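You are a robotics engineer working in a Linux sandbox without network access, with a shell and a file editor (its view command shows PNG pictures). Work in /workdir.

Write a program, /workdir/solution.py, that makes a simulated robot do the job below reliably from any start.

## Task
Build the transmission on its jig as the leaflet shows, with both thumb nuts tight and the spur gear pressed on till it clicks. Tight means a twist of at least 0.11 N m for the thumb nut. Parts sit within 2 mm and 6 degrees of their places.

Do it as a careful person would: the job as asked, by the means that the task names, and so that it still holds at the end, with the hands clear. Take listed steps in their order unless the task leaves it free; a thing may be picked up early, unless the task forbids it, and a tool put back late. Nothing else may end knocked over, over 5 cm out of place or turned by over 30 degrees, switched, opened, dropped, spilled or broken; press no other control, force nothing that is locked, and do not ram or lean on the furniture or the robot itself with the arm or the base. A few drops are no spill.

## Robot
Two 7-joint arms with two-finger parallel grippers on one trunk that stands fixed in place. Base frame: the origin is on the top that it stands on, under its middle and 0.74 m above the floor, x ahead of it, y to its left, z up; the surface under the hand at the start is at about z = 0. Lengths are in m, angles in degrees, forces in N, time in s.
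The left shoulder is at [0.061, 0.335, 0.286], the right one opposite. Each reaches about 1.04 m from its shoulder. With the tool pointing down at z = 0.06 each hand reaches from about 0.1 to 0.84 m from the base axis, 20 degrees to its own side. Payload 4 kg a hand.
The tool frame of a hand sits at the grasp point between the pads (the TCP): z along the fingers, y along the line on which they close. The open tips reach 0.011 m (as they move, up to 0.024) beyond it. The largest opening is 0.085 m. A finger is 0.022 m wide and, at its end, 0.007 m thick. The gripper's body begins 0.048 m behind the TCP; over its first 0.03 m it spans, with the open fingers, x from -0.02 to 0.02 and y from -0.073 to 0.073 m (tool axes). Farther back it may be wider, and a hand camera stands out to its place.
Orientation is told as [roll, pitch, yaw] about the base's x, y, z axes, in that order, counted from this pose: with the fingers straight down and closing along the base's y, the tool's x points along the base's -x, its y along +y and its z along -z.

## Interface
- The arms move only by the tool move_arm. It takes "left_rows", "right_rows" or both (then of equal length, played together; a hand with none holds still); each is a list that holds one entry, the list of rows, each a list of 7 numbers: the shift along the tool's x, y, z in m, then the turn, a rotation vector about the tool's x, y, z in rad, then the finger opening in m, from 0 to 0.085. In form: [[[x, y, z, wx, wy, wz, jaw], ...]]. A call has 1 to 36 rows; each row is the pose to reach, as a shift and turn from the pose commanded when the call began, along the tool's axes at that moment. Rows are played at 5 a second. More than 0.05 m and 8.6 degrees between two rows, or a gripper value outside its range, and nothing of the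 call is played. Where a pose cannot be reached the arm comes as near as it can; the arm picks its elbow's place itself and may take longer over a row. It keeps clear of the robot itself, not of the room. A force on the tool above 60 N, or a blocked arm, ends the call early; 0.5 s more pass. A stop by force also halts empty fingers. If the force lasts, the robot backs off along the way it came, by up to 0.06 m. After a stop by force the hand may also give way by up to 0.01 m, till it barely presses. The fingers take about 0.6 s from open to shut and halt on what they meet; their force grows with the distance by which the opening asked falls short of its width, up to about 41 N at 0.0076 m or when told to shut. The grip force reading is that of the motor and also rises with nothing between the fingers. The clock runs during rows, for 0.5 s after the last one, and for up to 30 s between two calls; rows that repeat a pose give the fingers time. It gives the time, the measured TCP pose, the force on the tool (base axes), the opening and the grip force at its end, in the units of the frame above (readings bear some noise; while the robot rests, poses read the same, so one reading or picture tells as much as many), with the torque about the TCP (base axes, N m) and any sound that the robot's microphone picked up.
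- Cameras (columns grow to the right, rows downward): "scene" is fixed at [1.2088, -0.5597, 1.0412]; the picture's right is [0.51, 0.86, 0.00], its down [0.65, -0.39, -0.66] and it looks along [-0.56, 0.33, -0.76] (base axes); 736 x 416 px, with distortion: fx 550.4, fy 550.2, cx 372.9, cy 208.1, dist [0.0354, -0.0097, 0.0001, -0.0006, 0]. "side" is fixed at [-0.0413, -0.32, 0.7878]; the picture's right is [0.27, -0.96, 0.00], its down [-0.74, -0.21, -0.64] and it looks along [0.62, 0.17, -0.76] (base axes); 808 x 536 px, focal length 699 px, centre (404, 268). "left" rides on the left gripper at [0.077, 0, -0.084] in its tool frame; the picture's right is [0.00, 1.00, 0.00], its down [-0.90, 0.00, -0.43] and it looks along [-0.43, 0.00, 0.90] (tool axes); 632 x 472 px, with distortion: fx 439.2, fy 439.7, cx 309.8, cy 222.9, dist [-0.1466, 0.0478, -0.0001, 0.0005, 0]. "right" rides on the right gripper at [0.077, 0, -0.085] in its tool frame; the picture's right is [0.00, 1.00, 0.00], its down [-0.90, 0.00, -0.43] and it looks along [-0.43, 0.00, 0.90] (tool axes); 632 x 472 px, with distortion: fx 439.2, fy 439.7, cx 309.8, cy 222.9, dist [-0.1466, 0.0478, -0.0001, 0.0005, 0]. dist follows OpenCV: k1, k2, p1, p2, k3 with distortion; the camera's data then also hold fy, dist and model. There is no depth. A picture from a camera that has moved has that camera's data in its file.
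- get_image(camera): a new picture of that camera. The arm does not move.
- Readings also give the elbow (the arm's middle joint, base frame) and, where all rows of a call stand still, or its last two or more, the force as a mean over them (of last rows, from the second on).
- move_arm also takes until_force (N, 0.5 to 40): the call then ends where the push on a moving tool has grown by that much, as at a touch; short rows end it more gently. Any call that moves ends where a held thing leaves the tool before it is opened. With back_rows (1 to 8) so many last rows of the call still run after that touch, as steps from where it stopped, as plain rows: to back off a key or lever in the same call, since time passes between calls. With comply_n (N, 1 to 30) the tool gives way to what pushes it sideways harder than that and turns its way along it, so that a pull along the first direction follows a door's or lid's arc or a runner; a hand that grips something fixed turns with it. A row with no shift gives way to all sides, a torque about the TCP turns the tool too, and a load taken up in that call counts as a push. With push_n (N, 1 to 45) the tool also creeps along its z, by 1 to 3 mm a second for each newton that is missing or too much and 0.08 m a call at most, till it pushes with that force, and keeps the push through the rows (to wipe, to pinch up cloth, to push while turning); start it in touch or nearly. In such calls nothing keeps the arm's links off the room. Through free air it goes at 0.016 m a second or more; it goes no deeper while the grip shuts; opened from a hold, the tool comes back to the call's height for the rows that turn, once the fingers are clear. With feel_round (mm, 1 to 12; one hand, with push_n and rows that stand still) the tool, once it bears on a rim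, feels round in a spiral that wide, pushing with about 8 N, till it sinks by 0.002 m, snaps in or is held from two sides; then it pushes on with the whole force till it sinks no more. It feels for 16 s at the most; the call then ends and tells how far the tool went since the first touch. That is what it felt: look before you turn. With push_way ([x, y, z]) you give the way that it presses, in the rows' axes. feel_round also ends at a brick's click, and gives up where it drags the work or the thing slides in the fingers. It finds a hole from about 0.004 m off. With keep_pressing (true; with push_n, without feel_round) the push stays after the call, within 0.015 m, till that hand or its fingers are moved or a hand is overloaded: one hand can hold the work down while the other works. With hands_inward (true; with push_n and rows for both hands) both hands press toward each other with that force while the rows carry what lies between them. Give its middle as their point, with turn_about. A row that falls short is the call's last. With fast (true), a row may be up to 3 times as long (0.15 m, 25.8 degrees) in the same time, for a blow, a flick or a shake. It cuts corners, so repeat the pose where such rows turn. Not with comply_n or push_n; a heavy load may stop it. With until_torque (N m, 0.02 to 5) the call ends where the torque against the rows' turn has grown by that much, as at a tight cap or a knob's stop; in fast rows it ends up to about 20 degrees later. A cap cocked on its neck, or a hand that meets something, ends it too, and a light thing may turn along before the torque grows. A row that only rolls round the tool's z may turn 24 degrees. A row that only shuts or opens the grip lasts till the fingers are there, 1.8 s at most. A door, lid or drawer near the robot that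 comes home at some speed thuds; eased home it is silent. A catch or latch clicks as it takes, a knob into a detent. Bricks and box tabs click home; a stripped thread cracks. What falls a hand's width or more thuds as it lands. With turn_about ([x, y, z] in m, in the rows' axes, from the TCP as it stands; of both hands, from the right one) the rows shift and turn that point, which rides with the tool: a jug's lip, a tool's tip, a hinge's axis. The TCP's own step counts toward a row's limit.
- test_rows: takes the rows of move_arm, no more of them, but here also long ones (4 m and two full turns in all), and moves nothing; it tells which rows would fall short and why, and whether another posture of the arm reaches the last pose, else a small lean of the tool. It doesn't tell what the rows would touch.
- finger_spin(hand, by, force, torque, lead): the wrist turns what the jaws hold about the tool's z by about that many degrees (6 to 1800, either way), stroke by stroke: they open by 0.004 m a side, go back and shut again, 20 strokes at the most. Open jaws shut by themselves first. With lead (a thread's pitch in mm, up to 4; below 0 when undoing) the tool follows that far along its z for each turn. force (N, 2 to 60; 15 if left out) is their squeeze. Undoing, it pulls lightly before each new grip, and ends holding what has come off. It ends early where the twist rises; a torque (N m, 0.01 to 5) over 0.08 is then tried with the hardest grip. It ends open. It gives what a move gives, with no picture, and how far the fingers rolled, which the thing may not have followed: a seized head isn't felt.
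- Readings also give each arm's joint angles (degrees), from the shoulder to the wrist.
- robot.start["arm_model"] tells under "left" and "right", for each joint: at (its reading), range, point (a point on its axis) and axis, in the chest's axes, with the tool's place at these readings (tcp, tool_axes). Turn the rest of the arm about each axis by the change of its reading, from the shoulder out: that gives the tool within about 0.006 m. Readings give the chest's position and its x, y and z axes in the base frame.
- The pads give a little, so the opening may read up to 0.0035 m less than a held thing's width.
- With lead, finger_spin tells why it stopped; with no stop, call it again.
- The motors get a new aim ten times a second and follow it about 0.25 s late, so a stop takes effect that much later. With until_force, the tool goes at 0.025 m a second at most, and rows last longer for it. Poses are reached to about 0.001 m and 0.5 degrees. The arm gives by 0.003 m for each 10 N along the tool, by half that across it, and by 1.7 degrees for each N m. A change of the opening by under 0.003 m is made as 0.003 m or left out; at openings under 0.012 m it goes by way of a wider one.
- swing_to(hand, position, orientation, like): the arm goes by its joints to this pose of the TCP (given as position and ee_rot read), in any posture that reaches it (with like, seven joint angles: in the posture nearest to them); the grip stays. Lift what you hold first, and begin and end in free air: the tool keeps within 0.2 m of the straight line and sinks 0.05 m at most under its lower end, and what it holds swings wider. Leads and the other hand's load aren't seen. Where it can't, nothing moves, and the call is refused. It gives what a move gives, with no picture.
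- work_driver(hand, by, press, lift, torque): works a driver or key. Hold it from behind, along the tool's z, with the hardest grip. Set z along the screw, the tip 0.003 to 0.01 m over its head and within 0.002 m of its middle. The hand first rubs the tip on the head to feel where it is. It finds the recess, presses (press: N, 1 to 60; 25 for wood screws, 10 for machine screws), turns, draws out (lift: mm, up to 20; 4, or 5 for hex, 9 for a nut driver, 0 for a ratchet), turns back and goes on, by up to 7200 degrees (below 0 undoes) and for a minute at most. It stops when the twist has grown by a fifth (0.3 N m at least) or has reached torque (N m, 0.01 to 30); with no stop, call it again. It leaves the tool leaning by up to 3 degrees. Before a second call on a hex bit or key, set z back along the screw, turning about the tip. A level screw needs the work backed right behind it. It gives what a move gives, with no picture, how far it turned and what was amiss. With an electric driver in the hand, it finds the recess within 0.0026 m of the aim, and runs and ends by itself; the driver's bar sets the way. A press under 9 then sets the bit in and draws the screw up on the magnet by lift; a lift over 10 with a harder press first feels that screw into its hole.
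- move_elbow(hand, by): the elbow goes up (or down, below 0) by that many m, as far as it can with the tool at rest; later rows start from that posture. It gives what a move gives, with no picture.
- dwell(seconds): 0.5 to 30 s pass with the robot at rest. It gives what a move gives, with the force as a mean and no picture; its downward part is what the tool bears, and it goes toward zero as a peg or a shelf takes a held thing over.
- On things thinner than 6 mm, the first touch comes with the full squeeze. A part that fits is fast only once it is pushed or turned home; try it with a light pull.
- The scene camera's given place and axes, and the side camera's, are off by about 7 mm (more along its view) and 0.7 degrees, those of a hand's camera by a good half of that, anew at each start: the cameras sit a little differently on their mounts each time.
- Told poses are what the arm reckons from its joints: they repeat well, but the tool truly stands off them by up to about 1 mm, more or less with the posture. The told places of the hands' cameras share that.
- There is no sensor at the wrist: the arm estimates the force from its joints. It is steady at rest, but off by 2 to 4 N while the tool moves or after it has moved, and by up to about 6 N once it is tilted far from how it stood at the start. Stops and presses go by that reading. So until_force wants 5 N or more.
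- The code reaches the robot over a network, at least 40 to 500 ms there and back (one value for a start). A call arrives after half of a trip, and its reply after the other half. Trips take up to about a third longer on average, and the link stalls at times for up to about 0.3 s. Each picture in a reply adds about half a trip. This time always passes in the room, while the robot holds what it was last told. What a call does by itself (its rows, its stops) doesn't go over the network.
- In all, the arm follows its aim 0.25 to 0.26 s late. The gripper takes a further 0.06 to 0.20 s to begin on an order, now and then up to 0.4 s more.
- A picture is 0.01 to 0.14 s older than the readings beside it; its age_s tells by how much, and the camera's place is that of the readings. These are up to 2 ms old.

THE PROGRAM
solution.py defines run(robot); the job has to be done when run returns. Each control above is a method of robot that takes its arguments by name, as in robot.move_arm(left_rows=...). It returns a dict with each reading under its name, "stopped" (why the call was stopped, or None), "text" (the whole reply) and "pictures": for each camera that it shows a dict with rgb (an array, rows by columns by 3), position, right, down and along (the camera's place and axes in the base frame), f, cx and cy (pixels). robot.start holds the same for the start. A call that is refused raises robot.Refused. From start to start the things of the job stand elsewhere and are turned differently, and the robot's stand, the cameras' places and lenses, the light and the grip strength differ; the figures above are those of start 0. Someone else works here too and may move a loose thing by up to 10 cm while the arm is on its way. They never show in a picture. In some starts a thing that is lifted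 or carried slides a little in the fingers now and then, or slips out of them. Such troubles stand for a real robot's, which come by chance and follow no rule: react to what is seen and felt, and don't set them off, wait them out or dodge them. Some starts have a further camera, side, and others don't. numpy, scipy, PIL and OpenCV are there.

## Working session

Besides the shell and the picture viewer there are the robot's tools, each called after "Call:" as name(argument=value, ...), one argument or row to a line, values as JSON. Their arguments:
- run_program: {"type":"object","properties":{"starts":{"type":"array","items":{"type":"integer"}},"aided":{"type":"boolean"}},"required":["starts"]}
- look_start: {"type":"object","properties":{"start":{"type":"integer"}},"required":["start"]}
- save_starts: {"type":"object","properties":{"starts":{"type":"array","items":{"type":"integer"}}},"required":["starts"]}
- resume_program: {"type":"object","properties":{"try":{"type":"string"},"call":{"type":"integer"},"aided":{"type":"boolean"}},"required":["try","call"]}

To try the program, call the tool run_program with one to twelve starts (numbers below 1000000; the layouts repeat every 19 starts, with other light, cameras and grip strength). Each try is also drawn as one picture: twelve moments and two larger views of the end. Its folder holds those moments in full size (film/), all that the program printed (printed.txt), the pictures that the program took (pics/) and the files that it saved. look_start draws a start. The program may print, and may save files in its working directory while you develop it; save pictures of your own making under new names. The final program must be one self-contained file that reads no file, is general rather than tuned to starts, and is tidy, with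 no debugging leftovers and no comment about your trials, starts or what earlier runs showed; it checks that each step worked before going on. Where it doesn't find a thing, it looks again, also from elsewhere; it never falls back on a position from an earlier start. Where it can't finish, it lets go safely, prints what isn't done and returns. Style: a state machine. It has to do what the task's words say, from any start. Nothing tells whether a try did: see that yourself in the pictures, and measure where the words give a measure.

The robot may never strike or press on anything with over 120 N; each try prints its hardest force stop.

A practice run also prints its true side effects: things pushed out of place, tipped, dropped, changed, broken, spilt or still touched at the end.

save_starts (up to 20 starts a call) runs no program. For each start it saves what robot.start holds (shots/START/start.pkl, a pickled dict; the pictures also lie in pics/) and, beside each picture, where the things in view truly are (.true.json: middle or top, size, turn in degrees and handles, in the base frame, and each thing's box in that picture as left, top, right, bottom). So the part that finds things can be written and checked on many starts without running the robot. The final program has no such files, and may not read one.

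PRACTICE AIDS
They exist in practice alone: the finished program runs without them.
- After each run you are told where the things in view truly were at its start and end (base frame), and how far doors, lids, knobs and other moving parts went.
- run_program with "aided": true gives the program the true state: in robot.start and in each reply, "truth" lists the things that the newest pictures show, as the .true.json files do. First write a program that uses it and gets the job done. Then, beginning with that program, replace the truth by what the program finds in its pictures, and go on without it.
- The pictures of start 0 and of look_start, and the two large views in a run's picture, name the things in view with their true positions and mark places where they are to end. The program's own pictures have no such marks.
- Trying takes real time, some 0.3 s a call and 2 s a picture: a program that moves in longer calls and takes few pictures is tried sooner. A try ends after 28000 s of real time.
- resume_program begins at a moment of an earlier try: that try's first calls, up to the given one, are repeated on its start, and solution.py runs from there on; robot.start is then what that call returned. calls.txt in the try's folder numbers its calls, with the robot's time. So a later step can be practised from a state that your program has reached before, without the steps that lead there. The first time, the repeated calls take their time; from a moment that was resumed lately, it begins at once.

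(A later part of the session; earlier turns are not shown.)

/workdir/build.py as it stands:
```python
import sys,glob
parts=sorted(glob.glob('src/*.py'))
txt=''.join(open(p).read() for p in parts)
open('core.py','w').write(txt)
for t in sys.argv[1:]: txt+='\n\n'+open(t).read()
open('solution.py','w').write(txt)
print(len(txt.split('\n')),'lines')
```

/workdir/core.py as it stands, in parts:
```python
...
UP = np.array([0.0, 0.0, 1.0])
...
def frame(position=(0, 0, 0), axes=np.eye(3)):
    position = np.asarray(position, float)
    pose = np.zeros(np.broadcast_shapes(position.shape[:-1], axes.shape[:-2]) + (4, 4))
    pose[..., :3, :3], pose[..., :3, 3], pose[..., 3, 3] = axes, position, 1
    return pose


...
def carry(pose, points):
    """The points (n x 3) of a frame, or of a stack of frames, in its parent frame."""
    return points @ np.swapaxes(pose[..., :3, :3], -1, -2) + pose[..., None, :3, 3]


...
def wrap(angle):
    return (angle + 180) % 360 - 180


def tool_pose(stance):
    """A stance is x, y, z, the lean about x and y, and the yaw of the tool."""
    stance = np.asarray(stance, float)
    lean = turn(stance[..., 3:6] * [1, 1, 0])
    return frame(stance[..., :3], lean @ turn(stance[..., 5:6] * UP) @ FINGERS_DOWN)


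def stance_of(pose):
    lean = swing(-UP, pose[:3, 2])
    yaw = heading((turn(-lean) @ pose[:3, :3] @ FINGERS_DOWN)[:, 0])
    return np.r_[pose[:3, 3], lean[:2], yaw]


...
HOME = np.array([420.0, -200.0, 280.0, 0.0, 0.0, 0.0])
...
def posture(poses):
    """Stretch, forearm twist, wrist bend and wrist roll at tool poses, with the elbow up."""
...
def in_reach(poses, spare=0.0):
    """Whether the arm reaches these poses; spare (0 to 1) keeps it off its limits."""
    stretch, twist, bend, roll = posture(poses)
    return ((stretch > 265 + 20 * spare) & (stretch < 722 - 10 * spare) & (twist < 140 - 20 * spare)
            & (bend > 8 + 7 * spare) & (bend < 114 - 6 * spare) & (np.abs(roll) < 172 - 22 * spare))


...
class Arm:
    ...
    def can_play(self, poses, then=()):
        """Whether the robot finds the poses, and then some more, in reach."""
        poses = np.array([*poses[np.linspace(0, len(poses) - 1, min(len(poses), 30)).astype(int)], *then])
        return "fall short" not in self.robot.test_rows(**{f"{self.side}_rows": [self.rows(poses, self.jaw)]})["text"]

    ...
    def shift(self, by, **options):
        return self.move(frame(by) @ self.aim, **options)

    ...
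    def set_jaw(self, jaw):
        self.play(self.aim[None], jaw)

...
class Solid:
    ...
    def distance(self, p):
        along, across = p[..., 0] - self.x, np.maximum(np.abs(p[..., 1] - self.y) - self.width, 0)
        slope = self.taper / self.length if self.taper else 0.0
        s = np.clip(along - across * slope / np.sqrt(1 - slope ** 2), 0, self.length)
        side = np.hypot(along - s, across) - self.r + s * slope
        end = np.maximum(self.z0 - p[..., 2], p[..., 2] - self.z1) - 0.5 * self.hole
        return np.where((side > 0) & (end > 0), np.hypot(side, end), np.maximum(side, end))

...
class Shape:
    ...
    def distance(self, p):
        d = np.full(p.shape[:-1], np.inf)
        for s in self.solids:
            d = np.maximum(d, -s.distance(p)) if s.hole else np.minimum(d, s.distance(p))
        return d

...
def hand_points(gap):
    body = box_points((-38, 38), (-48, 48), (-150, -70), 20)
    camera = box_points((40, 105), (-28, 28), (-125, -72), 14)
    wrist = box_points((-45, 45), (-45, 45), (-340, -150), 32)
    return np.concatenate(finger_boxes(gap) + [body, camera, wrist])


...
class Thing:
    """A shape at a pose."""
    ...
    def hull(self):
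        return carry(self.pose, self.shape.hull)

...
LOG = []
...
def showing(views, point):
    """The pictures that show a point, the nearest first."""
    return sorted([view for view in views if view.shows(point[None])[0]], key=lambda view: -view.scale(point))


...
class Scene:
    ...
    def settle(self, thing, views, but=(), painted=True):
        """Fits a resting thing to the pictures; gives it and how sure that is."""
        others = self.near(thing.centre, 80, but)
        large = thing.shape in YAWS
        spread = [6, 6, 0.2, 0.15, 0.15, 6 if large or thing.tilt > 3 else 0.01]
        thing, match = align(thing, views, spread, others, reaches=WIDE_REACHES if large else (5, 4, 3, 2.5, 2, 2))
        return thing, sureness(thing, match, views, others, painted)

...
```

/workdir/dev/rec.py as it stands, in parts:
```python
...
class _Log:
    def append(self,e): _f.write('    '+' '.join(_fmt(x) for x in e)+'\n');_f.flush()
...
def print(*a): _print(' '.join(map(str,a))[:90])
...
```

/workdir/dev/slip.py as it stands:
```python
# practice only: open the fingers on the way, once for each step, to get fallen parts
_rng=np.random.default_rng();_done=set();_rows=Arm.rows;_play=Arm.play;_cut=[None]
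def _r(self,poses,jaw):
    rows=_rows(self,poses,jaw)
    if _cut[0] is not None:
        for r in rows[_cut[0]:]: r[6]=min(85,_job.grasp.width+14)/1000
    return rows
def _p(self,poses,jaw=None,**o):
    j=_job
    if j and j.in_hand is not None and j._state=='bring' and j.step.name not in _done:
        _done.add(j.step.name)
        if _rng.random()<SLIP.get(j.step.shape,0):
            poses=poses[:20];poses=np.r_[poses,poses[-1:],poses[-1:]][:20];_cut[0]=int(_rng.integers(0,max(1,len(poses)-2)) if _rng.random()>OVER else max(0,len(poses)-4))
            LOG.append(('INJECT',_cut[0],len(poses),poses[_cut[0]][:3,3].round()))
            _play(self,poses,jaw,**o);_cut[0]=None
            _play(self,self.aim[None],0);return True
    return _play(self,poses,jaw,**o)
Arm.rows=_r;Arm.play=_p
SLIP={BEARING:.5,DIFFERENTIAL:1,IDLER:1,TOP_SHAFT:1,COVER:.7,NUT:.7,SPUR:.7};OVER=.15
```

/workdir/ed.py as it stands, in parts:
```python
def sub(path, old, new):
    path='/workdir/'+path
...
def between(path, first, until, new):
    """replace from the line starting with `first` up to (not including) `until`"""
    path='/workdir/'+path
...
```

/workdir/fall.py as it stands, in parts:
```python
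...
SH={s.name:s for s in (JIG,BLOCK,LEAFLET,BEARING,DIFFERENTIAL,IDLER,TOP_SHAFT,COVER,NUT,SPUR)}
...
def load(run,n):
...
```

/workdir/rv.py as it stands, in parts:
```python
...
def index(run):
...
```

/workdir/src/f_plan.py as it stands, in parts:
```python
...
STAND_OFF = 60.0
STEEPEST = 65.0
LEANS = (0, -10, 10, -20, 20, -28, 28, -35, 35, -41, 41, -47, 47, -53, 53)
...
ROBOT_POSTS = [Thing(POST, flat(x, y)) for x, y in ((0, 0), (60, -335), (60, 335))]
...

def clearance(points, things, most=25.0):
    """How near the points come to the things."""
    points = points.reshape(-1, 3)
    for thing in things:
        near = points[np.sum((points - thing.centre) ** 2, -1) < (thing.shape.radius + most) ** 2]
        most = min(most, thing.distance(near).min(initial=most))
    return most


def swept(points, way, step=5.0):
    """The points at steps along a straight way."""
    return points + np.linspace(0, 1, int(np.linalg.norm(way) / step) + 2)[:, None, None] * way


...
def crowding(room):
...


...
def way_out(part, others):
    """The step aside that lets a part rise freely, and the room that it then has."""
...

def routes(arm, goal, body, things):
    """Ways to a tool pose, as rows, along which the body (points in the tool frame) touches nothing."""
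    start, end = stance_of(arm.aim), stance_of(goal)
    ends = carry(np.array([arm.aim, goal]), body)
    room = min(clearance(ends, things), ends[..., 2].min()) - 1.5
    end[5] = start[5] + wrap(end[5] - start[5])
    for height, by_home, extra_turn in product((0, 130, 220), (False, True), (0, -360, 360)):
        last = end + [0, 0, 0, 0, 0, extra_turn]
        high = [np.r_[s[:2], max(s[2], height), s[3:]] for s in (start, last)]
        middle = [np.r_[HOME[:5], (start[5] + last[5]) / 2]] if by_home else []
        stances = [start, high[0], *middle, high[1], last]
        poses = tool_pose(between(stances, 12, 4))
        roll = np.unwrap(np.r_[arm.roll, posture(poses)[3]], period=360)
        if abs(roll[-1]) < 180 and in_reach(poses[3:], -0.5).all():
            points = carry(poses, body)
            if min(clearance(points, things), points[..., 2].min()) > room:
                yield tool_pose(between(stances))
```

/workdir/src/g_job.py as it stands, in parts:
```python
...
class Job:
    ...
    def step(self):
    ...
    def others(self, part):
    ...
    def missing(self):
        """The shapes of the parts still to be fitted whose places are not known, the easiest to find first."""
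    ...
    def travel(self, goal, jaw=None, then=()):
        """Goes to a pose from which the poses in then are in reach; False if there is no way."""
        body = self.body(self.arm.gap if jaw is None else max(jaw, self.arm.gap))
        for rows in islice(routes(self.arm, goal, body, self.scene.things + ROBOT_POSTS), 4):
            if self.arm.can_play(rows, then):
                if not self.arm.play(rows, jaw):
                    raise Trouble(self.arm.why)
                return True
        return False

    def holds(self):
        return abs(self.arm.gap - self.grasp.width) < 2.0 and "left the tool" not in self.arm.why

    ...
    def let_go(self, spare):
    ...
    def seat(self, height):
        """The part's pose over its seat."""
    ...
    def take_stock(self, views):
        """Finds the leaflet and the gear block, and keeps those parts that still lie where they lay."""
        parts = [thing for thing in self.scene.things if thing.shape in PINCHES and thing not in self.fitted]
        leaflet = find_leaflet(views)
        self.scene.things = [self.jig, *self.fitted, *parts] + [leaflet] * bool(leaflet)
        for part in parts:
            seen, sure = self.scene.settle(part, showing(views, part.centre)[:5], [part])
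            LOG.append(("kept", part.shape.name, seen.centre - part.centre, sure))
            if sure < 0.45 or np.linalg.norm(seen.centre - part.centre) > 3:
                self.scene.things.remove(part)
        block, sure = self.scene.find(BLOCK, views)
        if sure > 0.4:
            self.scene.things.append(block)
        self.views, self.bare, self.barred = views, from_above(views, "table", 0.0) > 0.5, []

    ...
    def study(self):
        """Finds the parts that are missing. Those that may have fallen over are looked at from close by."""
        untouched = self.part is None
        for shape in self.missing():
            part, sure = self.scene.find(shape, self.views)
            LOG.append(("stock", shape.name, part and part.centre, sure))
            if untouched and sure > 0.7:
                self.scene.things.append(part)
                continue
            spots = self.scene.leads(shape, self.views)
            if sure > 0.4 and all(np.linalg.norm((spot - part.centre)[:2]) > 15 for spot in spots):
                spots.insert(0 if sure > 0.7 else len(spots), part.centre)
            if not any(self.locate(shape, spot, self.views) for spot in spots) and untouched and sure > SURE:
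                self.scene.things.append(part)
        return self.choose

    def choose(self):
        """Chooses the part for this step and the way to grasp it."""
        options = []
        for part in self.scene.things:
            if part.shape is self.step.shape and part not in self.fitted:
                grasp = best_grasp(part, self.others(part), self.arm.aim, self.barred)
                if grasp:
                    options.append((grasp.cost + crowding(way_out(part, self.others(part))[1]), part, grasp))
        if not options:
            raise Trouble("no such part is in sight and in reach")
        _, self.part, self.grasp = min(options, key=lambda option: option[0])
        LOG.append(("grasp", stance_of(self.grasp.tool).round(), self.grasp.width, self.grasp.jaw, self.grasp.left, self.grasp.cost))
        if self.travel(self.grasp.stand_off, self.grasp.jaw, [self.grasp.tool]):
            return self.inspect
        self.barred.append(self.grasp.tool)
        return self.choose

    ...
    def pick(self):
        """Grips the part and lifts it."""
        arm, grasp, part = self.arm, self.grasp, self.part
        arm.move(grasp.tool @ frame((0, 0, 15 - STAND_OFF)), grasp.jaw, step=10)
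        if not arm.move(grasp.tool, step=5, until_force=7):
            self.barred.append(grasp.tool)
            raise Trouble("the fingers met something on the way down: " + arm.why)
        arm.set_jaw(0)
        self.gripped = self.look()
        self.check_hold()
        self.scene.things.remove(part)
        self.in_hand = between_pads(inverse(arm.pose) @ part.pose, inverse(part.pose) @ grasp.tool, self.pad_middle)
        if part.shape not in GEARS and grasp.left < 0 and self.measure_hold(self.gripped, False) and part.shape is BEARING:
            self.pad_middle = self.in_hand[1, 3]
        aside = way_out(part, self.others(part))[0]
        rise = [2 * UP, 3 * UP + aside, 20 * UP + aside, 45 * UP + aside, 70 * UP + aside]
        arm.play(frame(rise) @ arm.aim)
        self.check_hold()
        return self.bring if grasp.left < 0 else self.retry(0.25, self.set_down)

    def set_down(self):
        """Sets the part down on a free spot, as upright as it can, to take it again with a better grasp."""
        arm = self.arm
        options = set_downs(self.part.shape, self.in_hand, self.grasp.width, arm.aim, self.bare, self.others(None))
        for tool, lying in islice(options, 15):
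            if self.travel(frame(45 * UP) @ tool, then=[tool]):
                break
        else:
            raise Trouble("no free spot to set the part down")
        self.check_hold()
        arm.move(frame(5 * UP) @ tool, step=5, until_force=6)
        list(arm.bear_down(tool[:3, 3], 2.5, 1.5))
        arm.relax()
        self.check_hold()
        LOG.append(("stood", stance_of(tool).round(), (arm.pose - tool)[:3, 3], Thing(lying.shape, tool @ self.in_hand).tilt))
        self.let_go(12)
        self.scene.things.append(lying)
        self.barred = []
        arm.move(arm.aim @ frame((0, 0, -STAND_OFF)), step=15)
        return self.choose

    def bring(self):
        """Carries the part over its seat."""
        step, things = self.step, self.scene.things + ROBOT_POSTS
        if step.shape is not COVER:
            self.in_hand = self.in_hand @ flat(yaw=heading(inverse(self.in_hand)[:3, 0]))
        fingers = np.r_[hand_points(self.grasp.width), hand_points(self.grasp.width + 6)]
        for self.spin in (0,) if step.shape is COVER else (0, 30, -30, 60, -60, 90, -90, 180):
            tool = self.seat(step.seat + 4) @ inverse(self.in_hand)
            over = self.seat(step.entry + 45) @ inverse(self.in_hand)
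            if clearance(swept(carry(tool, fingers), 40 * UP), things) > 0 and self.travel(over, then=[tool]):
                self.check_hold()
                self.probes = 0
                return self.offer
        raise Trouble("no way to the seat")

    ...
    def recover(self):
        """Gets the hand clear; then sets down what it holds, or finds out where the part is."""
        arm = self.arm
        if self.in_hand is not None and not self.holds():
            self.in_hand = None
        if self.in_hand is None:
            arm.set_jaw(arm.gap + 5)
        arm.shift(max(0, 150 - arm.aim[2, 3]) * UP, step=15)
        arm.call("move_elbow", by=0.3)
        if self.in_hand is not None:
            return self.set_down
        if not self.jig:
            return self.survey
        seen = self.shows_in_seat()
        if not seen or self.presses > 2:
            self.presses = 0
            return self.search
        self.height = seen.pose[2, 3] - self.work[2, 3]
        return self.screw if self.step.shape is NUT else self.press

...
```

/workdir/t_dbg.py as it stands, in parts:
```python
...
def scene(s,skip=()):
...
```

View /workdir/v/a.png

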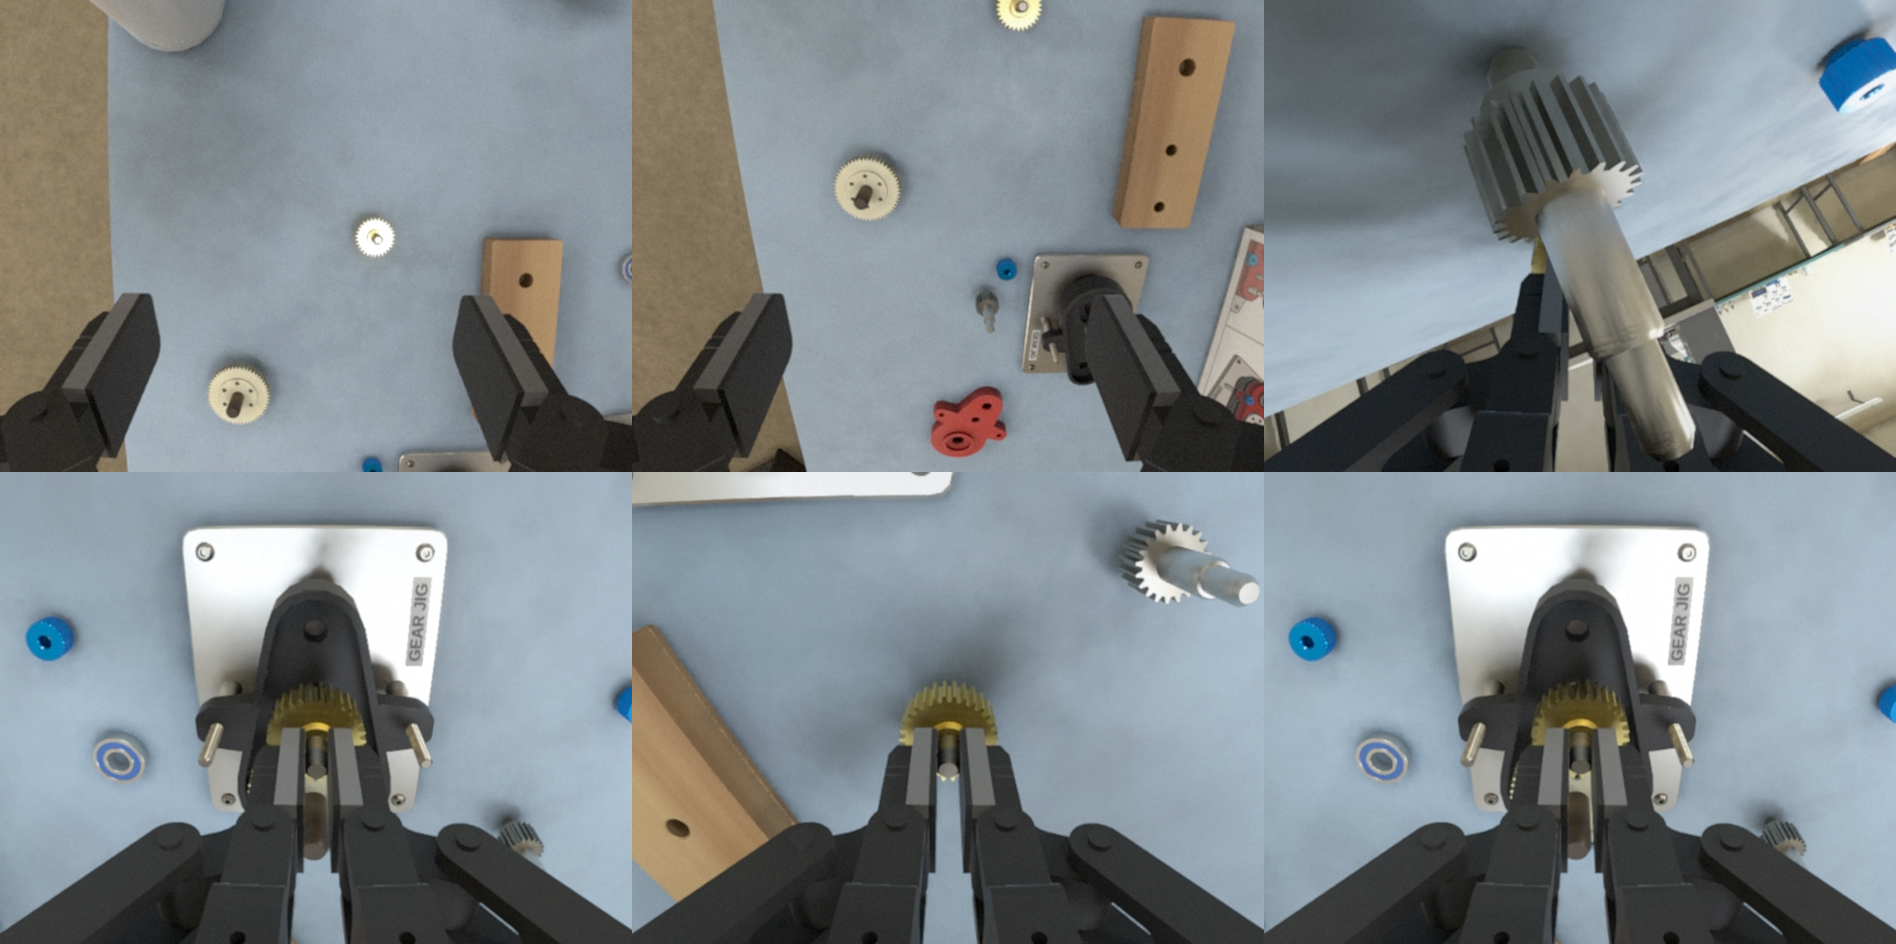

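```bash
cd /workdir && python3 - <<'EOF'
from ed import *
G='src/g_job.py';P='src/f_plan.py'
sub(G,'return abs(self.arm.gap - self.grasp.width) < 2.0 and','return -3 < self.arm.gap - self.grasp.width < 2 and')
between(G,'        for part in parts:\n','        block, sure','''        for part in parts:
            near = showing(views, part.centre)[:5]
            seen, sure = self.scene.settle(part, near, [part], False)
            LOG.append(("kept", part.shape.name, seen.centre - part.centre, sure))
            if near and (sure < 0.45 or np.linalg.norm(seen.centre - part.centre) > 3):
                self.scene.things.remove(part)
''')
sub(G,'''        for shape in self.missing():
            part, sure = self.scene.find''','''        for shape in sorted(self.missing(), key=lambda shape: untouched or shape is not self.step.shape):
            part, sure = self.scene.find''')
sub(G,'''                    options.append((grasp.cost + crowding(way_out(part, self.others(part))[1]), part, grasp))
''','''                    on_jig = part.hull[:, 2].min() > 5 and self.jig.distance(part.hull).min() < 25
                    options.append((grasp.cost + crowding(way_out(part, self.others(part))[1]) - 500 * on_jig, part, grasp))
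''')
sub(G,'rise = [2 * UP, 3 * UP + aside, 20 * UP + aside, 45 * UP + aside, 70 * UP + aside]','rise = [2 * UP, 3 * UP + aside, 15 * UP + aside, 30 * UP + aside]')
sub(G,'''        if self.in_hand is not None:
            self.arm.shift(-self.arm.aim[2, 3] * UP, step=5, until_force=6)
            self.let_go(12)
''','''        if self.in_hand is not None:
            self.arm.shift(-self.arm.aim[2, 3] * UP, step=5, until_force=6)
        self.arm.set_jaw(self.arm.gap + 10)
''')
sub(G,'''routes(self.arm, goal, body, self.scene.things + ROBOT_POSTS), 4):''','''routes(self.arm, goal, body, self.others(None), 40 if self.in_hand is None else 25), 6):''')
sub(G,'if self.travel(frame(45 * UP) @ tool, then=[tool]):','if self.travel(frame(25 * UP) @ tool, then=[tool]):')
sub(G,'over = self.seat(step.entry + 45)','over = self.seat(step.entry + 40)')
between(P,'def clearance(','def swept(','''def distances(points, things, most):
    """How near each point comes to the things."""
    room = np.full(points.shape[:-1], float(most))
    for thing in things:
        near = np.sum((points - thing.centre) ** 2, -1) < (thing.shape.radius + most) ** 2
        room[near] = np.minimum(room[near], thing.distance(points[near]))
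    return room


def clearance(points, things, most=25.0):
    return distances(points, things, most).min()


''')
s=open(P).read();s=s[:s.index('def routes(')]+'''def routes(arm, goal, body, things, step):
    """Ways to a tool pose, as rows, along which the body (points in the tool frame) keeps clear; the lowest first."""
    start, end = stance_of(arm.aim), stance_of(goal)
    ends = carry(np.array([arm.aim, goal]), body)[:, None]
    at_ends = np.minimum(distances(ends, things, MARGIN), ends[..., 2]).min(-1, keepdims=True) - 1.5
    end[5] = start[5] + wrap(end[5] - start[5])
    heights = [0] + [height for height in (80, 110, 140, 170, 220) if height > min(start[2], end[2]) + 10]
    for by_home, height, extra_turn in product((False, True), heights, (0, -360, 360)):
        last = end + [0, 0, 0, 0, 0, extra_turn]
        high = [np.r_[s[:2], max(s[2], height), s[3:]] for s in (start, last)]
        middle = [np.r_[HOME[:5], (start[5] + last[5]) / 2]] if by_home else []
        stances = [start, high[0], *middle, high[1], last]
        poses = tool_pose(between(stances, 12, 4))
        roll = np.unwrap(np.r_[arm.roll, posture(poses)[3]], period=360)
        if abs(roll[-1]) < 180 and in_reach(poses[3:], -0.5).all():
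            points = carry(poses, body)
            needed = (at_ends + 0.3 * np.linalg.norm((points - ends)[..., :2], axis=-1)).min(0)
            if np.all(np.minimum(distances(points, things, MARGIN), points[..., 2]) >= np.minimum(needed, MARGIN - 2)):
                yield tool_pose(between(stances, step))
'''
open(P,'w').write(s)
sub(P,'STEEPEST = 65.0','MARGIN = 20.0\nSTEEPEST = 65.0')
sub(G,'''        for rows in islice(routes(self.arm, goal, body, self.others(None), 40 if self.in_hand is None else 25), 6):
            if self.arm.can_play(rows, then):
''','''        for rows in islice(routes(self.arm, goal, body, self.others(None), 40 if self.in_hand is None else 25), 0, 8):
            if self.arm.can_play(rows, then):
''')
sub(G,'25), 0, 8)','25), 8)')
EOF
cat > t_route.py <<'EOF'
# replay the routes between consecutive recorded views
from fall import *
import sys,time,collections
class A: pass
cnt=collections.Counter();T=0;hs=[]
for run in sys.argv[1:]:
    prev=None
    for f in sorted(glob.glob(f'runs/{run}/v*.pkl')):
        d=pickle.load(open(f,'rb'))
        if prev and d['state'] in('inspect','offer','study','search') and not (d['state']=='offer' and prev['state']!='pick'):
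            a=A();a.aim=prev['tool'].copy();goal=d['tool'].copy();things=[Thing(SH[n],p) for n,p in d['things']]+ROBOT_POSTS;body=hand_points(max(d['gap'],prev['gap']))
            if d['state']=='offer':
                a.aim[2,3]+=30;goal[2,3]+=26;body=np.r_[hand_points(d['gap']),carry(d['in_hand'],SH[d['part'][0]].hull)]
            elif prev['state'] in('pick','offer'): prev=d;continue
            a.roll=posture(a.aim[None])[3][0];t0=time.time();r=next(routes(a,goal,body,things,40),None);T=max(T,time.time()-t0)
            cnt[d['state'],r is not None]+=1
            if d['state']=='offer' and r is not None: hs.append((d['part'][0][:3],int(carry(r,body)[...,2].min(1)[len(r)//3]),int(r[:,2,3].max()-goal[2,3])))
        prev=d
print(cnt,'%.1fs'%T);print(hs[:60])
EOF
export OMP_NUM_THREADS=1 OPENBLAS_NUM_THREADS=1; python3 build.py; time python3 t_route.py 020_start{0,1,3,9,10,12,15} 023_start0 023_start9 | cut -c1-1500
```

```text
1720 lines
Counter({('search', True): 306, ('inspect', True): 87, ('offer', True): 64, ('study', True): 42}) 0.1s
[('bea', 82, 7), ('dif', 47, 0), ('idl', 86, 13), ('top', 114, 39), ('cov', 77, 0), ('thu', 82, 0), ('thu', 69, 0), ('bea', 70, 0), ('spu', 68, 0), ('bea', 83, 8), ('dif', 58, 0), ('idl', 116, 42), ('top', 114, 41), ('cov', 82, 0), ('thu', 69, 0), ('thu', 88, 0), ('bea', 89, 0), ('spu', 67, 0), ('bea', 82, 8), ('dif', 50, 0), ('idl', 116, 42), ('top', 61, 0), ('cov', 96, 0), ('thu', 111, 2), ('thu', 111, 1), ('bea', 94, 0), ('spu', 86, 0), ('bea', 112, 38), ('dif', 53, 0), ('idl', 116, 42), ('bea', 46, 0), ('dif', 80, 2), ('idl', 85, 11), ('top', 114, 40), ('top', 51, 0), ('cov', 96, 0), ('thu', 110, 2), ('thu', 61, 0), ('bea', 63, 0), ('spu', 67, 0), ('bea', 83, 8), ('dif', 57, 0), ('idl', 116, 42), ('top', 84, 10), ('cov', 98,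 0), ('thu', 61, 0), ('thu', 88, 0), ('bea', 91, 0), ('spu', 67, 0), ('bea', 112, 38), ('dif', 79, 2), ('idl', 87, 12), ('top', 114, 41), ('cov', 97, 0), ('thu', 69, 0), ('thu', 86, 0), ('bea', 91, 0), ('spu', 67, 0), ('bea', 82, 8), ('idl', 93, 12)]
real	0m8.253s
user	0m7.850s
sys	0m0.276s
```

```bash
cd /workdir && python3 build.py dev/rec.py dev/slip.py && python3 -c "import solution" && rm -f trace.txt; cp t_a.py t_views.py
```

```text
1828 lines
```

Call:
run_program(
  starts=[0,1,2,4,7,8,9,10,13,14,17,18],
  aided=true,
)

```text
start 0: the simulator could not run this start; take another

start 1: the program ran to its end; ended at 3658 s after 1596 calls; force stops 0; side effects: none; picture: runs/024_start1/film.png
truly, at the start (base frame, m): differential gear middle [0.437, -0.116, 0.029], turned -24.0 degrees; idler gear middle [0.369, -0.206, 0.02], turned -132.0 degrees; top shaft middle [0.447, 0.038, 0.03], turned -103.0 degrees; large ball bearing middle [0.732, -0.114, 0.004], turned -68.0 degrees; large ball bearing middle [0.393, 0.065, 0.004], turned 151.0 degrees; gear cover middle [0.527, -0.237, 0.01], turned -29.0 degrees; thumb nut middle [0.615, 0.025, 0.007], turned -145.0 degrees; thumb nut middle [0.514, 0.03, 0.007], turned 144.0 degrees; spur gear middle [0.821, -0.161, 0.008], turned -8.0 degrees; leaflet middle [0.451, 0.217, 0.133], turned 5.0 degrees; gear block middle [0.35, -0.025, 0.011], turned 0.0 degrees
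truly, at the end (base frame, m): differential gear middle [0.515, -0.07, 0.05], turned 172.0 degrees; idler gear middle [0.555, -0.07, 0.046], turned 116.0 degrees; top shaft middle [0.58, -0.07, 0.056], turned 116.0 degrees; large ball bearing middle [0.515, -0.07, 0.062], turned -100.0 degrees; large ball bearing middle [0.514, -0.07, 0.033], turned -47.0 degrees; gear cover middle [0.54, -0.07, 0.054], turned 0.0 degrees; thumb nut middle [0.544, -0.032, 0.065], turned 42.0 degrees; thumb nut middle [0.544, -0.108, 0.065], turned 146.0 degrees; spur gear middle [0.58, -0.07, 0.08], turned -179.0 degrees; gear block middle [0.35, -0.024, 0.011], turned 0.0 degrees; leaflet middle [0.451, 0.217, 0.133], turned 5.0 degrees
lower bearing: not in the fingers, which read 0.0 mm
differential gear: not in the fingers, which read 0.0 mm
idler gear: not in the fingers, which read 0.0 mm
idler gear: the part does not go home
idler gear: the part does not go home
idler gear: the part does not go home
top shaft: not in the fingers, which read 0.0 mm
top shaft: the part is not where it was
top shaft: the part is not where it was
top shaft: the part is not where it was
top shaft: the part is not where it was
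top shaft: the part is not where it was
first thumb nut: not in the fingers, which read 0.0 mm
second thumb nut: not in the fingers, which read 0.0 mm
upper bearing: not in the fingers, which read 0.0 mm
spur gear: not in the fingers, which read 0.0 mm
The transmission is built.

start 2: the program ran to its end; ended at 2274 s after 909 calls; force stops 1, the hardest at 71 N; side effects: none; picture: runs/024_start2/film.png
truly, at the start (base frame, m): differential gear middle [0.337, -0.13, 0.029], turned 31.0 degrees; idler gear middle [0.438, -0.184, 0.02], turned -161.0 degrees; top shaft middle [0.242, -0.079, 0.03], turned -154.0 degrees; large ball bearing middle [0.501, 0.038, 0.004], turned 102.0 degrees; large ball bearing middle [0.554, 0.083, 0.004], turned -79.0 degrees; gear cover middle [0.772, -0.148, 0.01], turned -41.0 degrees; thumb nut middle [0.582, -0.197, 0.007], turned 18.0 degrees; thumb nut middle [0.651, -0.057, 0.007], turned 130.0 degrees; spur gear middle [0.856, 0.092, 0.008], turned -45.0 degrees; leaflet middle [0.573, 0.232, 0.133], turned -1.0 degrees; gear block middle [0.35, -0.025, 0.011], turned 0.0 degrees
truly, at the end (base frame, m): differential gear middle [0.514, -0.07, 0.05], turned -172.0 degrees; idler gear middle [0.555, -0.07, 0.046], turned -44.0 degrees; top shaft middle [0.58, -0.07, 0.056], turned -35.0 degrees; large ball bearing middle [0.514, -0.07, 0.033], turned 87.0 degrees; large ball bearing middle [0.514, -0.07, 0.062], turned -79.0 degrees; gear cover middle [0.54, -0.07, 0.054], turned 0.0 degrees; thumb nut middle [0.544, -0.108, 0.065], turned -71.0 degrees; thumb nut middle [0.544, -0.032, 0.065], turned 124.0 degrees; spur gear middle [0.58, -0.07, 0.08], turned -57.0 degrees;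 gear block middle [0.35, -0.025, 0.011], turned 0.0 degrees; leaflet middle [0.573, 0.232, 0.133], turned -1.0 degrees
differential gear: not in the fingers, which read 0.0 mm
idler gear: not in the fingers, which read 0.0 mm
top shaft: not in the fingers, which read 0.0 mm
cover: not in the fingers, which read 0.0 mm
second thumb nut: not in the fingers, which read 0.0 mm
The transmission is built.

start 4: the simulator could not run this start; take another

start 7: the program ran to its end; ended at 3457 s after 1423 calls; force stops 0; side effects: none; picture: runs/024_start7/film.png
truly, at the start (base frame, m): differential gear middle [0.307, -0.197, 0.029], turned 105.0 degrees; idler gear middle [0.379, -0.138, 0.02], turned -45.0 degrees; top shaft middle [0.303, -0.108, 0.03], turned 2.0 degrees; large ball bearing middle [0.628, -0.18, 0.004], turned -125.0 degrees; large ball bearing middle [0.685, -0.054, 0.004], turned -60.0 degrees; gear cover middle [0.762, -0.224, 0.01], turned -10.0 degrees; thumb nut middle [0.467, 0.017, 0.007], turned -97.0 degrees; thumb nut middle [0.4, -0.111, 0.007], turned -163.0 degrees; spur gear middle [0.501, -0.208, 0.008], turned 23.0 degrees; gear block middle [0.35, -0.025, 0.011], turned 0.0 degrees; leaflet middle [0.59, 0.192, 0.133], turned -2.0 degrees
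truly, at the end (base frame, m): differential gear middle [0.514, -0.07, 0.05], turned -52.0 degrees; idler gear middle [0.555, -0.07, 0.046], turned -100.0 degrees; top shaft middle [0.58, -0.07, 0.056], turned 170.0 degrees; large ball bearing middle [0.514, -0.07, 0.033], turned -19.0 degrees; large ball bearing middle [0.685, -0.054, 0.004], turned -60.0 degrees; gear cover middle [0.55, -0.119, 0.046], turned 2.0 degrees; thumb nut middle [0.467, 0.017, 0.007], turned -97.0 degrees; thumb nut middle [0.4, -0.111, 0.007], turned -163.0 degrees; spur gear middle [0.501, -0.208, 0.008], turned 23.0 degrees; leaflet middle [0.59, 0.192, 0.133], turned -2.0 degrees; gear block middle [0.35, -0.025, 0.011], turned 0.0 degrees
differential gear: not in the fingers, which read 0.0 mm
idler gear: not in the fingers, which read 0.0 mm
top shaft: not in the fingers, which read 0.0 mm
top shaft: the part does not go into its seat
cover: not in the fingers, which read 0.0 mm
cover: no such part is in sight and in reach
cover: no such part is in sight and in reach
cover: no such part is in sight and in reach
cover: no such part is in sight and in reach
cover: no such part is in sight and in reach
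cover: no such part is in sight and in reach
cover: no such part is in sight and in reach
cover: no such part is in sight and in reach
cover: no such part is in sight and in reach
cover: no such part is in sight and in reach
Not done: cover, first thumb nut, second thumb nut, upper bearing, spur gear

start 8: the simulator could not run this start; take another

start 9: the simulator could not run this start; take another

start 10: the simulator could not run this start; take another

start 13: the program ran to its end; ended at 2777 s after 1261 calls; force stops 0; side effects: none; picture: runs/024_start13/film.png
truly, at the start (base frame, m): differential gear middle [0.38, -0.116, 0.029], turned 85.0 degrees; idler gear middle [0.481, -0.193, 0.02], turned -40.0 degrees; top shaft middle [0.623, 0.017, 0.03], turned -154.0 degrees; large ball bearing middle [0.487, 0.003, 0.004], turned 137.0 degrees; large ball bearing middle [0.453, -0.115, 0.004], turned 33.0 degrees; gear cover middle [0.779, -0.12, 0.01], turned -116.0 degrees; thumb nut middle [0.657, -0.185, 0.007], turned -1.0 degrees; thumb nut middle [0.394, 0.087, 0.007], turned 18.0 degrees; spur gear middle [0.706, 0.01, 0.008], turned 85.0 degrees; leaflet middle [0.673, 0.203, 0.133], turned 9.0 degrees; gear block middle [0.35, -0.025, 0.011], turned 0.0 degrees
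truly, at the end (base frame, m): differential gear middle [0.514, -0.07, 0.05], turned 125.0 degrees; idler gear middle [0.555, -0.07, 0.046], turned 137.0 degrees; top shaft middle [0.58, -0.07, 0.056], turned -54.0 degrees; large ball bearing middle [0.514, -0.07, 0.033], turned -133.0 degrees; large ball bearing middle [0.514, -0.07, 0.062], turned 16.0 degrees; gear cover middle [0.54, -0.07, 0.054], turned 0.0 degrees; thumb nut middle [0.544, -0.032, 0.065], turned -16.0 degrees; thumb nut middle [0.544, -0.108, 0.065], turned 26.0 degrees; spur gear middle [0.58, -0.07, 0.08], turned 100.0 degrees; gear block middle [0.348, -0.021, 0.011], turned 3.0 degrees; leaflet middle [0.673, 0.203, 0.133], turned 9.0 degrees
differential gear: not in the fingers, which read 0.0 mm
differential gear: stopped in row 1 (right hand): the held thing left the tool
idler gear: not in the fingers, which read 0.0 mm
idler gear: not in the fingers, which read 0.0 mm
top shaft: not in the fingers, which read 0.0 mm
top shaft: stopped in row 19 (right hand): the held thing left the tool
cover: not in the fingers, which read 19.7 mm
second thumb nut: not in the fingers, which read 0.0 mm
spur gear: not in the fingers, which read 0.0 mm
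The transmission is built.

start 14: the program did not end by itself; ended at 116 s after 99 calls; force stops 0; side effects: none; picture: runs/024_start14/film.png
truly, at the start (base frame, m): differential gear middle [0.188, 0.001, 0.029], turned -9.0 degrees; idler gear middle [0.293, -0.164, 0.02], turned 27.0 degrees; top shaft middle [0.528, -0.021, 0.038], turned -41.0 degrees; large ball bearing middle [0.397, 0.048, 0.004], turned 16.0 degrees; large ball bearing middle [0.456, -0.149, 0.004], turned -132.0 degrees; gear cover middle [0.663, -0.234, 0.01], turned -50.0 degrees; thumb nut middle [0.556, 0.043, 0.007], turned -165.0 degrees; thumb nut middle [0.81, -0.02, 0.007], turned 138.0 degrees; spur gear middle [0.798, -0.207, 0.008], turned -80.0 degrees; leaflet middle [0.61, 0.221, 0.133], turned 6.0 degrees; gear block middle [0.35, -0.025, 0.011], turned 0.0 degrees
truly, at the end (base frame, m): differential gear middle [0.396, -0.045, 0.051], turned -11.0 degrees; idler gear middle [0.293, -0.164, 0.02], turned 27.0 degrees; top shaft middle [0.528, -0.021, 0.038], turned -41.0 degrees; large ball bearing middle [0.397, 0.048, 0.004], turned 16.0 degrees; large ball bearing middle [0.514, -0.07, 0.033], turned -28.0 degrees; gear cover middle [0.663, -0.234, 0.01], turned -50.0 degrees; thumb nut middle [0.556, 0.043, 0.007], turned -165.0 degrees; thumb nut middle [0.81, -0.02, 0.007], turned 138.0 degrees; spur gear middle [0.798, -0.207, 0.008], turned -80.0 degrees; gear block middle [0.35, -0.025, 0.011], turned 0.0 degrees; leaflet middle [0.61, 0.221, 0.133], turned 6.0 degrees
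differential gear: not in the fingers, which read 0.0 mm

start 17: the program ran to its end; ended at 2846 s after 1229 calls; force stops 0; side effects: none; picture: runs/024_start17/film.png
truly, at the start (base frame, m): differential gear middle [0.213, 0.018, 0.029], turned -25.0 degrees; idler gear middle [0.519, -0.15, 0.015], turned 163.0 degrees; top shaft middle [0.432, -0.167, 0.03], turned 153.0 degrees; large ball bearing middle [0.408, -0.107, 0.004], turned -42.0 degrees; large ball bearing middle [0.403, -0.216, 0.004], turned -101.0 degrees; gear cover middle [0.75, -0.096, 0.01], turned -130.0 degrees; thumb nut middle [0.523, -0.181, 0.007], turned -2.0 degrees; thumb nut middle [0.758, 0.046, 0.007], turned -70.0 degrees; spur gear middle [0.664, 0.061, 0.008], turned -22.0 degrees; leaflet middle [0.463, 0.227, 0.133], turned -4.0 degrees; gear block middle [0.35, -0.025, 0.011], turned 0.0 degrees
truly, at the end (base frame, m): differential gear middle [0.514, -0.07, 0.05], turned 34.0 degrees; idler gear middle [0.555, -0.07, 0.046], turned -173.0 degrees; top shaft middle [0.58, -0.07, 0.056], turned 98.0 degrees; large ball bearing middle [0.514, -0.07, 0.033], turned 153.0 degrees; large ball bearing middle [0.403, -0.216, 0.004], turned -101.0 degrees; gear cover middle [0.54, -0.07, 0.054], turned 0.0 degrees; thumb nut middle [0.543, -0.075, 0.065], turned 2.0 degrees; thumb nut middle [0.544, -0.032, 0.065], turned 89.0 degrees; spur gear middle [0.664, 0.061, 0.008], turned -22.0 degrees; gear block middle [0.346, -0.024, 0.011], turned 0.0 degrees; leaflet middle [0.463, 0.227, 0.133], turned -4.0 degrees
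differential gear: not in the fingers, which read 0.0 mm
idler gear: not in the fingers, which read 0.0 mm
top shaft: not in the fingers, which read 0.0 mm
cover: not in the fingers, which read 0.0 mm
first thumb nut: not in the fingers, which read 0.0 mm
second thumb nut: no such part is in sight and in reach
second thumb nut: no such part is in sight and in reach
second thumb nut: no such part is in sight and in reach
second thumb nut: no such part is in sight and in reach
second thumb nut: no such part is in sight and in reach
second thumb nut: no such part is in sight and in reach
second thumb nut: no such part is in sight and in reach
second thumb nut: no such part is in sight and in reach
second thumb nut: no such part is in sight and in reach
second thumb nut: no such part is in sight and in reach
second thumb nut: no such part is in sight and in reach
Not done: second thumb nut, upper bearing, spur gear

start 18: the program ran to its end; ended at 2889 s after 1174 calls; force stops 0; side effects: tr idler on the floor; picture: runs/024_start18/film.png
truly, at the start (base frame, m): differential gear middle [0.396, -0.2, 0.029], turned -115.0 degrees; idler gear middle [0.509, 0.019, 0.02], turned 3.0 degrees; top shaft middle [0.574, 0.033, 0.03], turned -30.0 degrees; large ball bearing middle [0.223, 0.024, 0.004], turned -62.0 degrees; large ball bearing middle [0.324, -0.123, 0.004], turned -132.0 degrees; gear cover middle [0.713, -0.037, 0.01], turned 14.0 degrees; thumb nut middle [0.883, -0.056, 0.007], turned 111.0 degrees; thumb nut middle [0.609, -0.261, 0.007], turned 81.0 degrees; spur gear middle [0.754, -0.174, 0.008], turned 154.0 degrees; leaflet middle [0.57, 0.202, 0.133], turned -12.0 degrees; gear block middle [0.35, -0.025, 0.011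], turned 0.0 degrees
truly, at the end (base frame, m): differential gear middle [0.515, -0.07, 0.05], turned 168.0 degrees; idler gear middle [1.297, -0.106, -0.725], turned 0.0 degrees; top shaft middle [0.574, 0.033, 0.03], turned -30.0 degrees; large ball bearing middle [0.223, 0.024, 0.004], turned -62.0 degrees; large ball bearing middle [0.514, -0.07, 0.033], turned -69.0 degrees; gear cover middle [0.713, -0.037, 0.01], turned 14.0 degrees; thumb nut middle [0.883, -0.056, 0.007], turned 111.0 degrees; thumb nut middle [0.609, -0.261, 0.007], turned 81.0 degrees; spur gear middle [0.761, -0.183, 0.008], turned 154.0 degrees; gear block middle [0.35, -0.024, 0.011], turned 1.0 degrees; leaflet middle [0.57, 0.202, 0.133], turned -12.0 degrees
lower bearing: not in the fingers, which read 0.0 mm
differential gear: not in the fingers, which read 0.0 mm
differential gear: stopped in row 5 (right hand): the held thing left the tool
idler gear: not in the fingers, which read 0.0 mm
idler gear: no such part is in sight and in reach
idler gear: no such part is in sight and in reach
idler gear: no such part is in sight and in reach
idler gear: no such part is in sight and in reach
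idler gear: no such part is in sight and in reach
idler gear: no such part is in sight and in reach
idler gear: no such part is in sight and in reach
idler gear: no such part is in sight and in reach
idler gear: no such part is in sight and in reach
idler gear: no such part is in sight and in reach
Not done: idler gear, top shaft, cover, first thumb nut, second thumb nut, upper bearing,
```

```bash
cd /workdir; ls -d runs/024*; du -sh runs | tail -1; df -h /workdir | tail -1; free -g | head -2; for r in runs/024*; do echo $r $(grep -c . $r/trace.txt 2>/dev/null) $(grep '^\[' $r/trace.txt 2>/dev/null| tail -1 | cut -c1-60); done; tail -5 runs/024_start14/trace.txt | cut -c1-200; cat runs/024_start14/printed.txt | tail -5 | cut -c1-200
```

```text
runs/024_start0
runs/024_start1
runs/024_start10
runs/024_start13
runs/024_start14
runs/024_start17
runs/024_start18
runs/024_start2
runs/024_start4
runs/024_start7
runs/024_start8
runs/024_start9
7.0G	runs
/dev/vda        252G  8.5G   73G  11% /
               total        used        free      shared  buff/cache   available
Mem:               3           0           3           0           0           3
runs/024_start0 118 [139 t327 c73] differential gear: search q[ 8. 44. -40. 8
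runs/024_start1 1150 [1594 t3655 c862] spur gear: finish q[ 28. 43. 2. 68. -
runs/024_start10 96 [142 t307 c67] differential gear: study q[ 49. 45. 35.
runs/024_start13 921 [1259 t2773 c460] spur gear: finish q[ 26. 43. -1. 68.
runs/024_start14 67 [92 t110 c19] differential gear: recover q[ 17. 40. -21. 8
runs/024_start17 786 [1227 t2813 c793] second thumb nut: finish q[ 27. 44. -1
runs/024_start18 920 [1172 t2874 c533] idler gear: finish q[ 45. 40. 13. 88. -
runs/024_start2 659 [907 t2270 c371] spur gear: finish q[ 24. 43. -5. 67. 3
runs/024_start4 40 [52 t113 c54] lower bearing: inspect q[ 12. 24. -20. 129.
runs/024_start7 1086 [1421 t3424 c2818] cover: finish q[ 20. 60. 4. 46. -8.
runs/024_start8 64 [75 t120 c46] lower bearing: press q[ 22. 42. -13. 87. 11
runs/024_start9 47 [61 t102 c37] lower bearing: search q[ 11. 43. -33. 85. 2
    INJECT 8 16 [397. -44. 120.]
    TROUBLE Trouble not in the fingers, which read 0.0 mm
[92 t110 c19] differential gear: recover q[ 17.  40. -21.  85.  16.  58. -42.]
    ! 95 move_elbow right hand out of reach, approached as far as the arm can: row 1
    view 15
differential gear: not in the fingers, which read 0.0 mm
```

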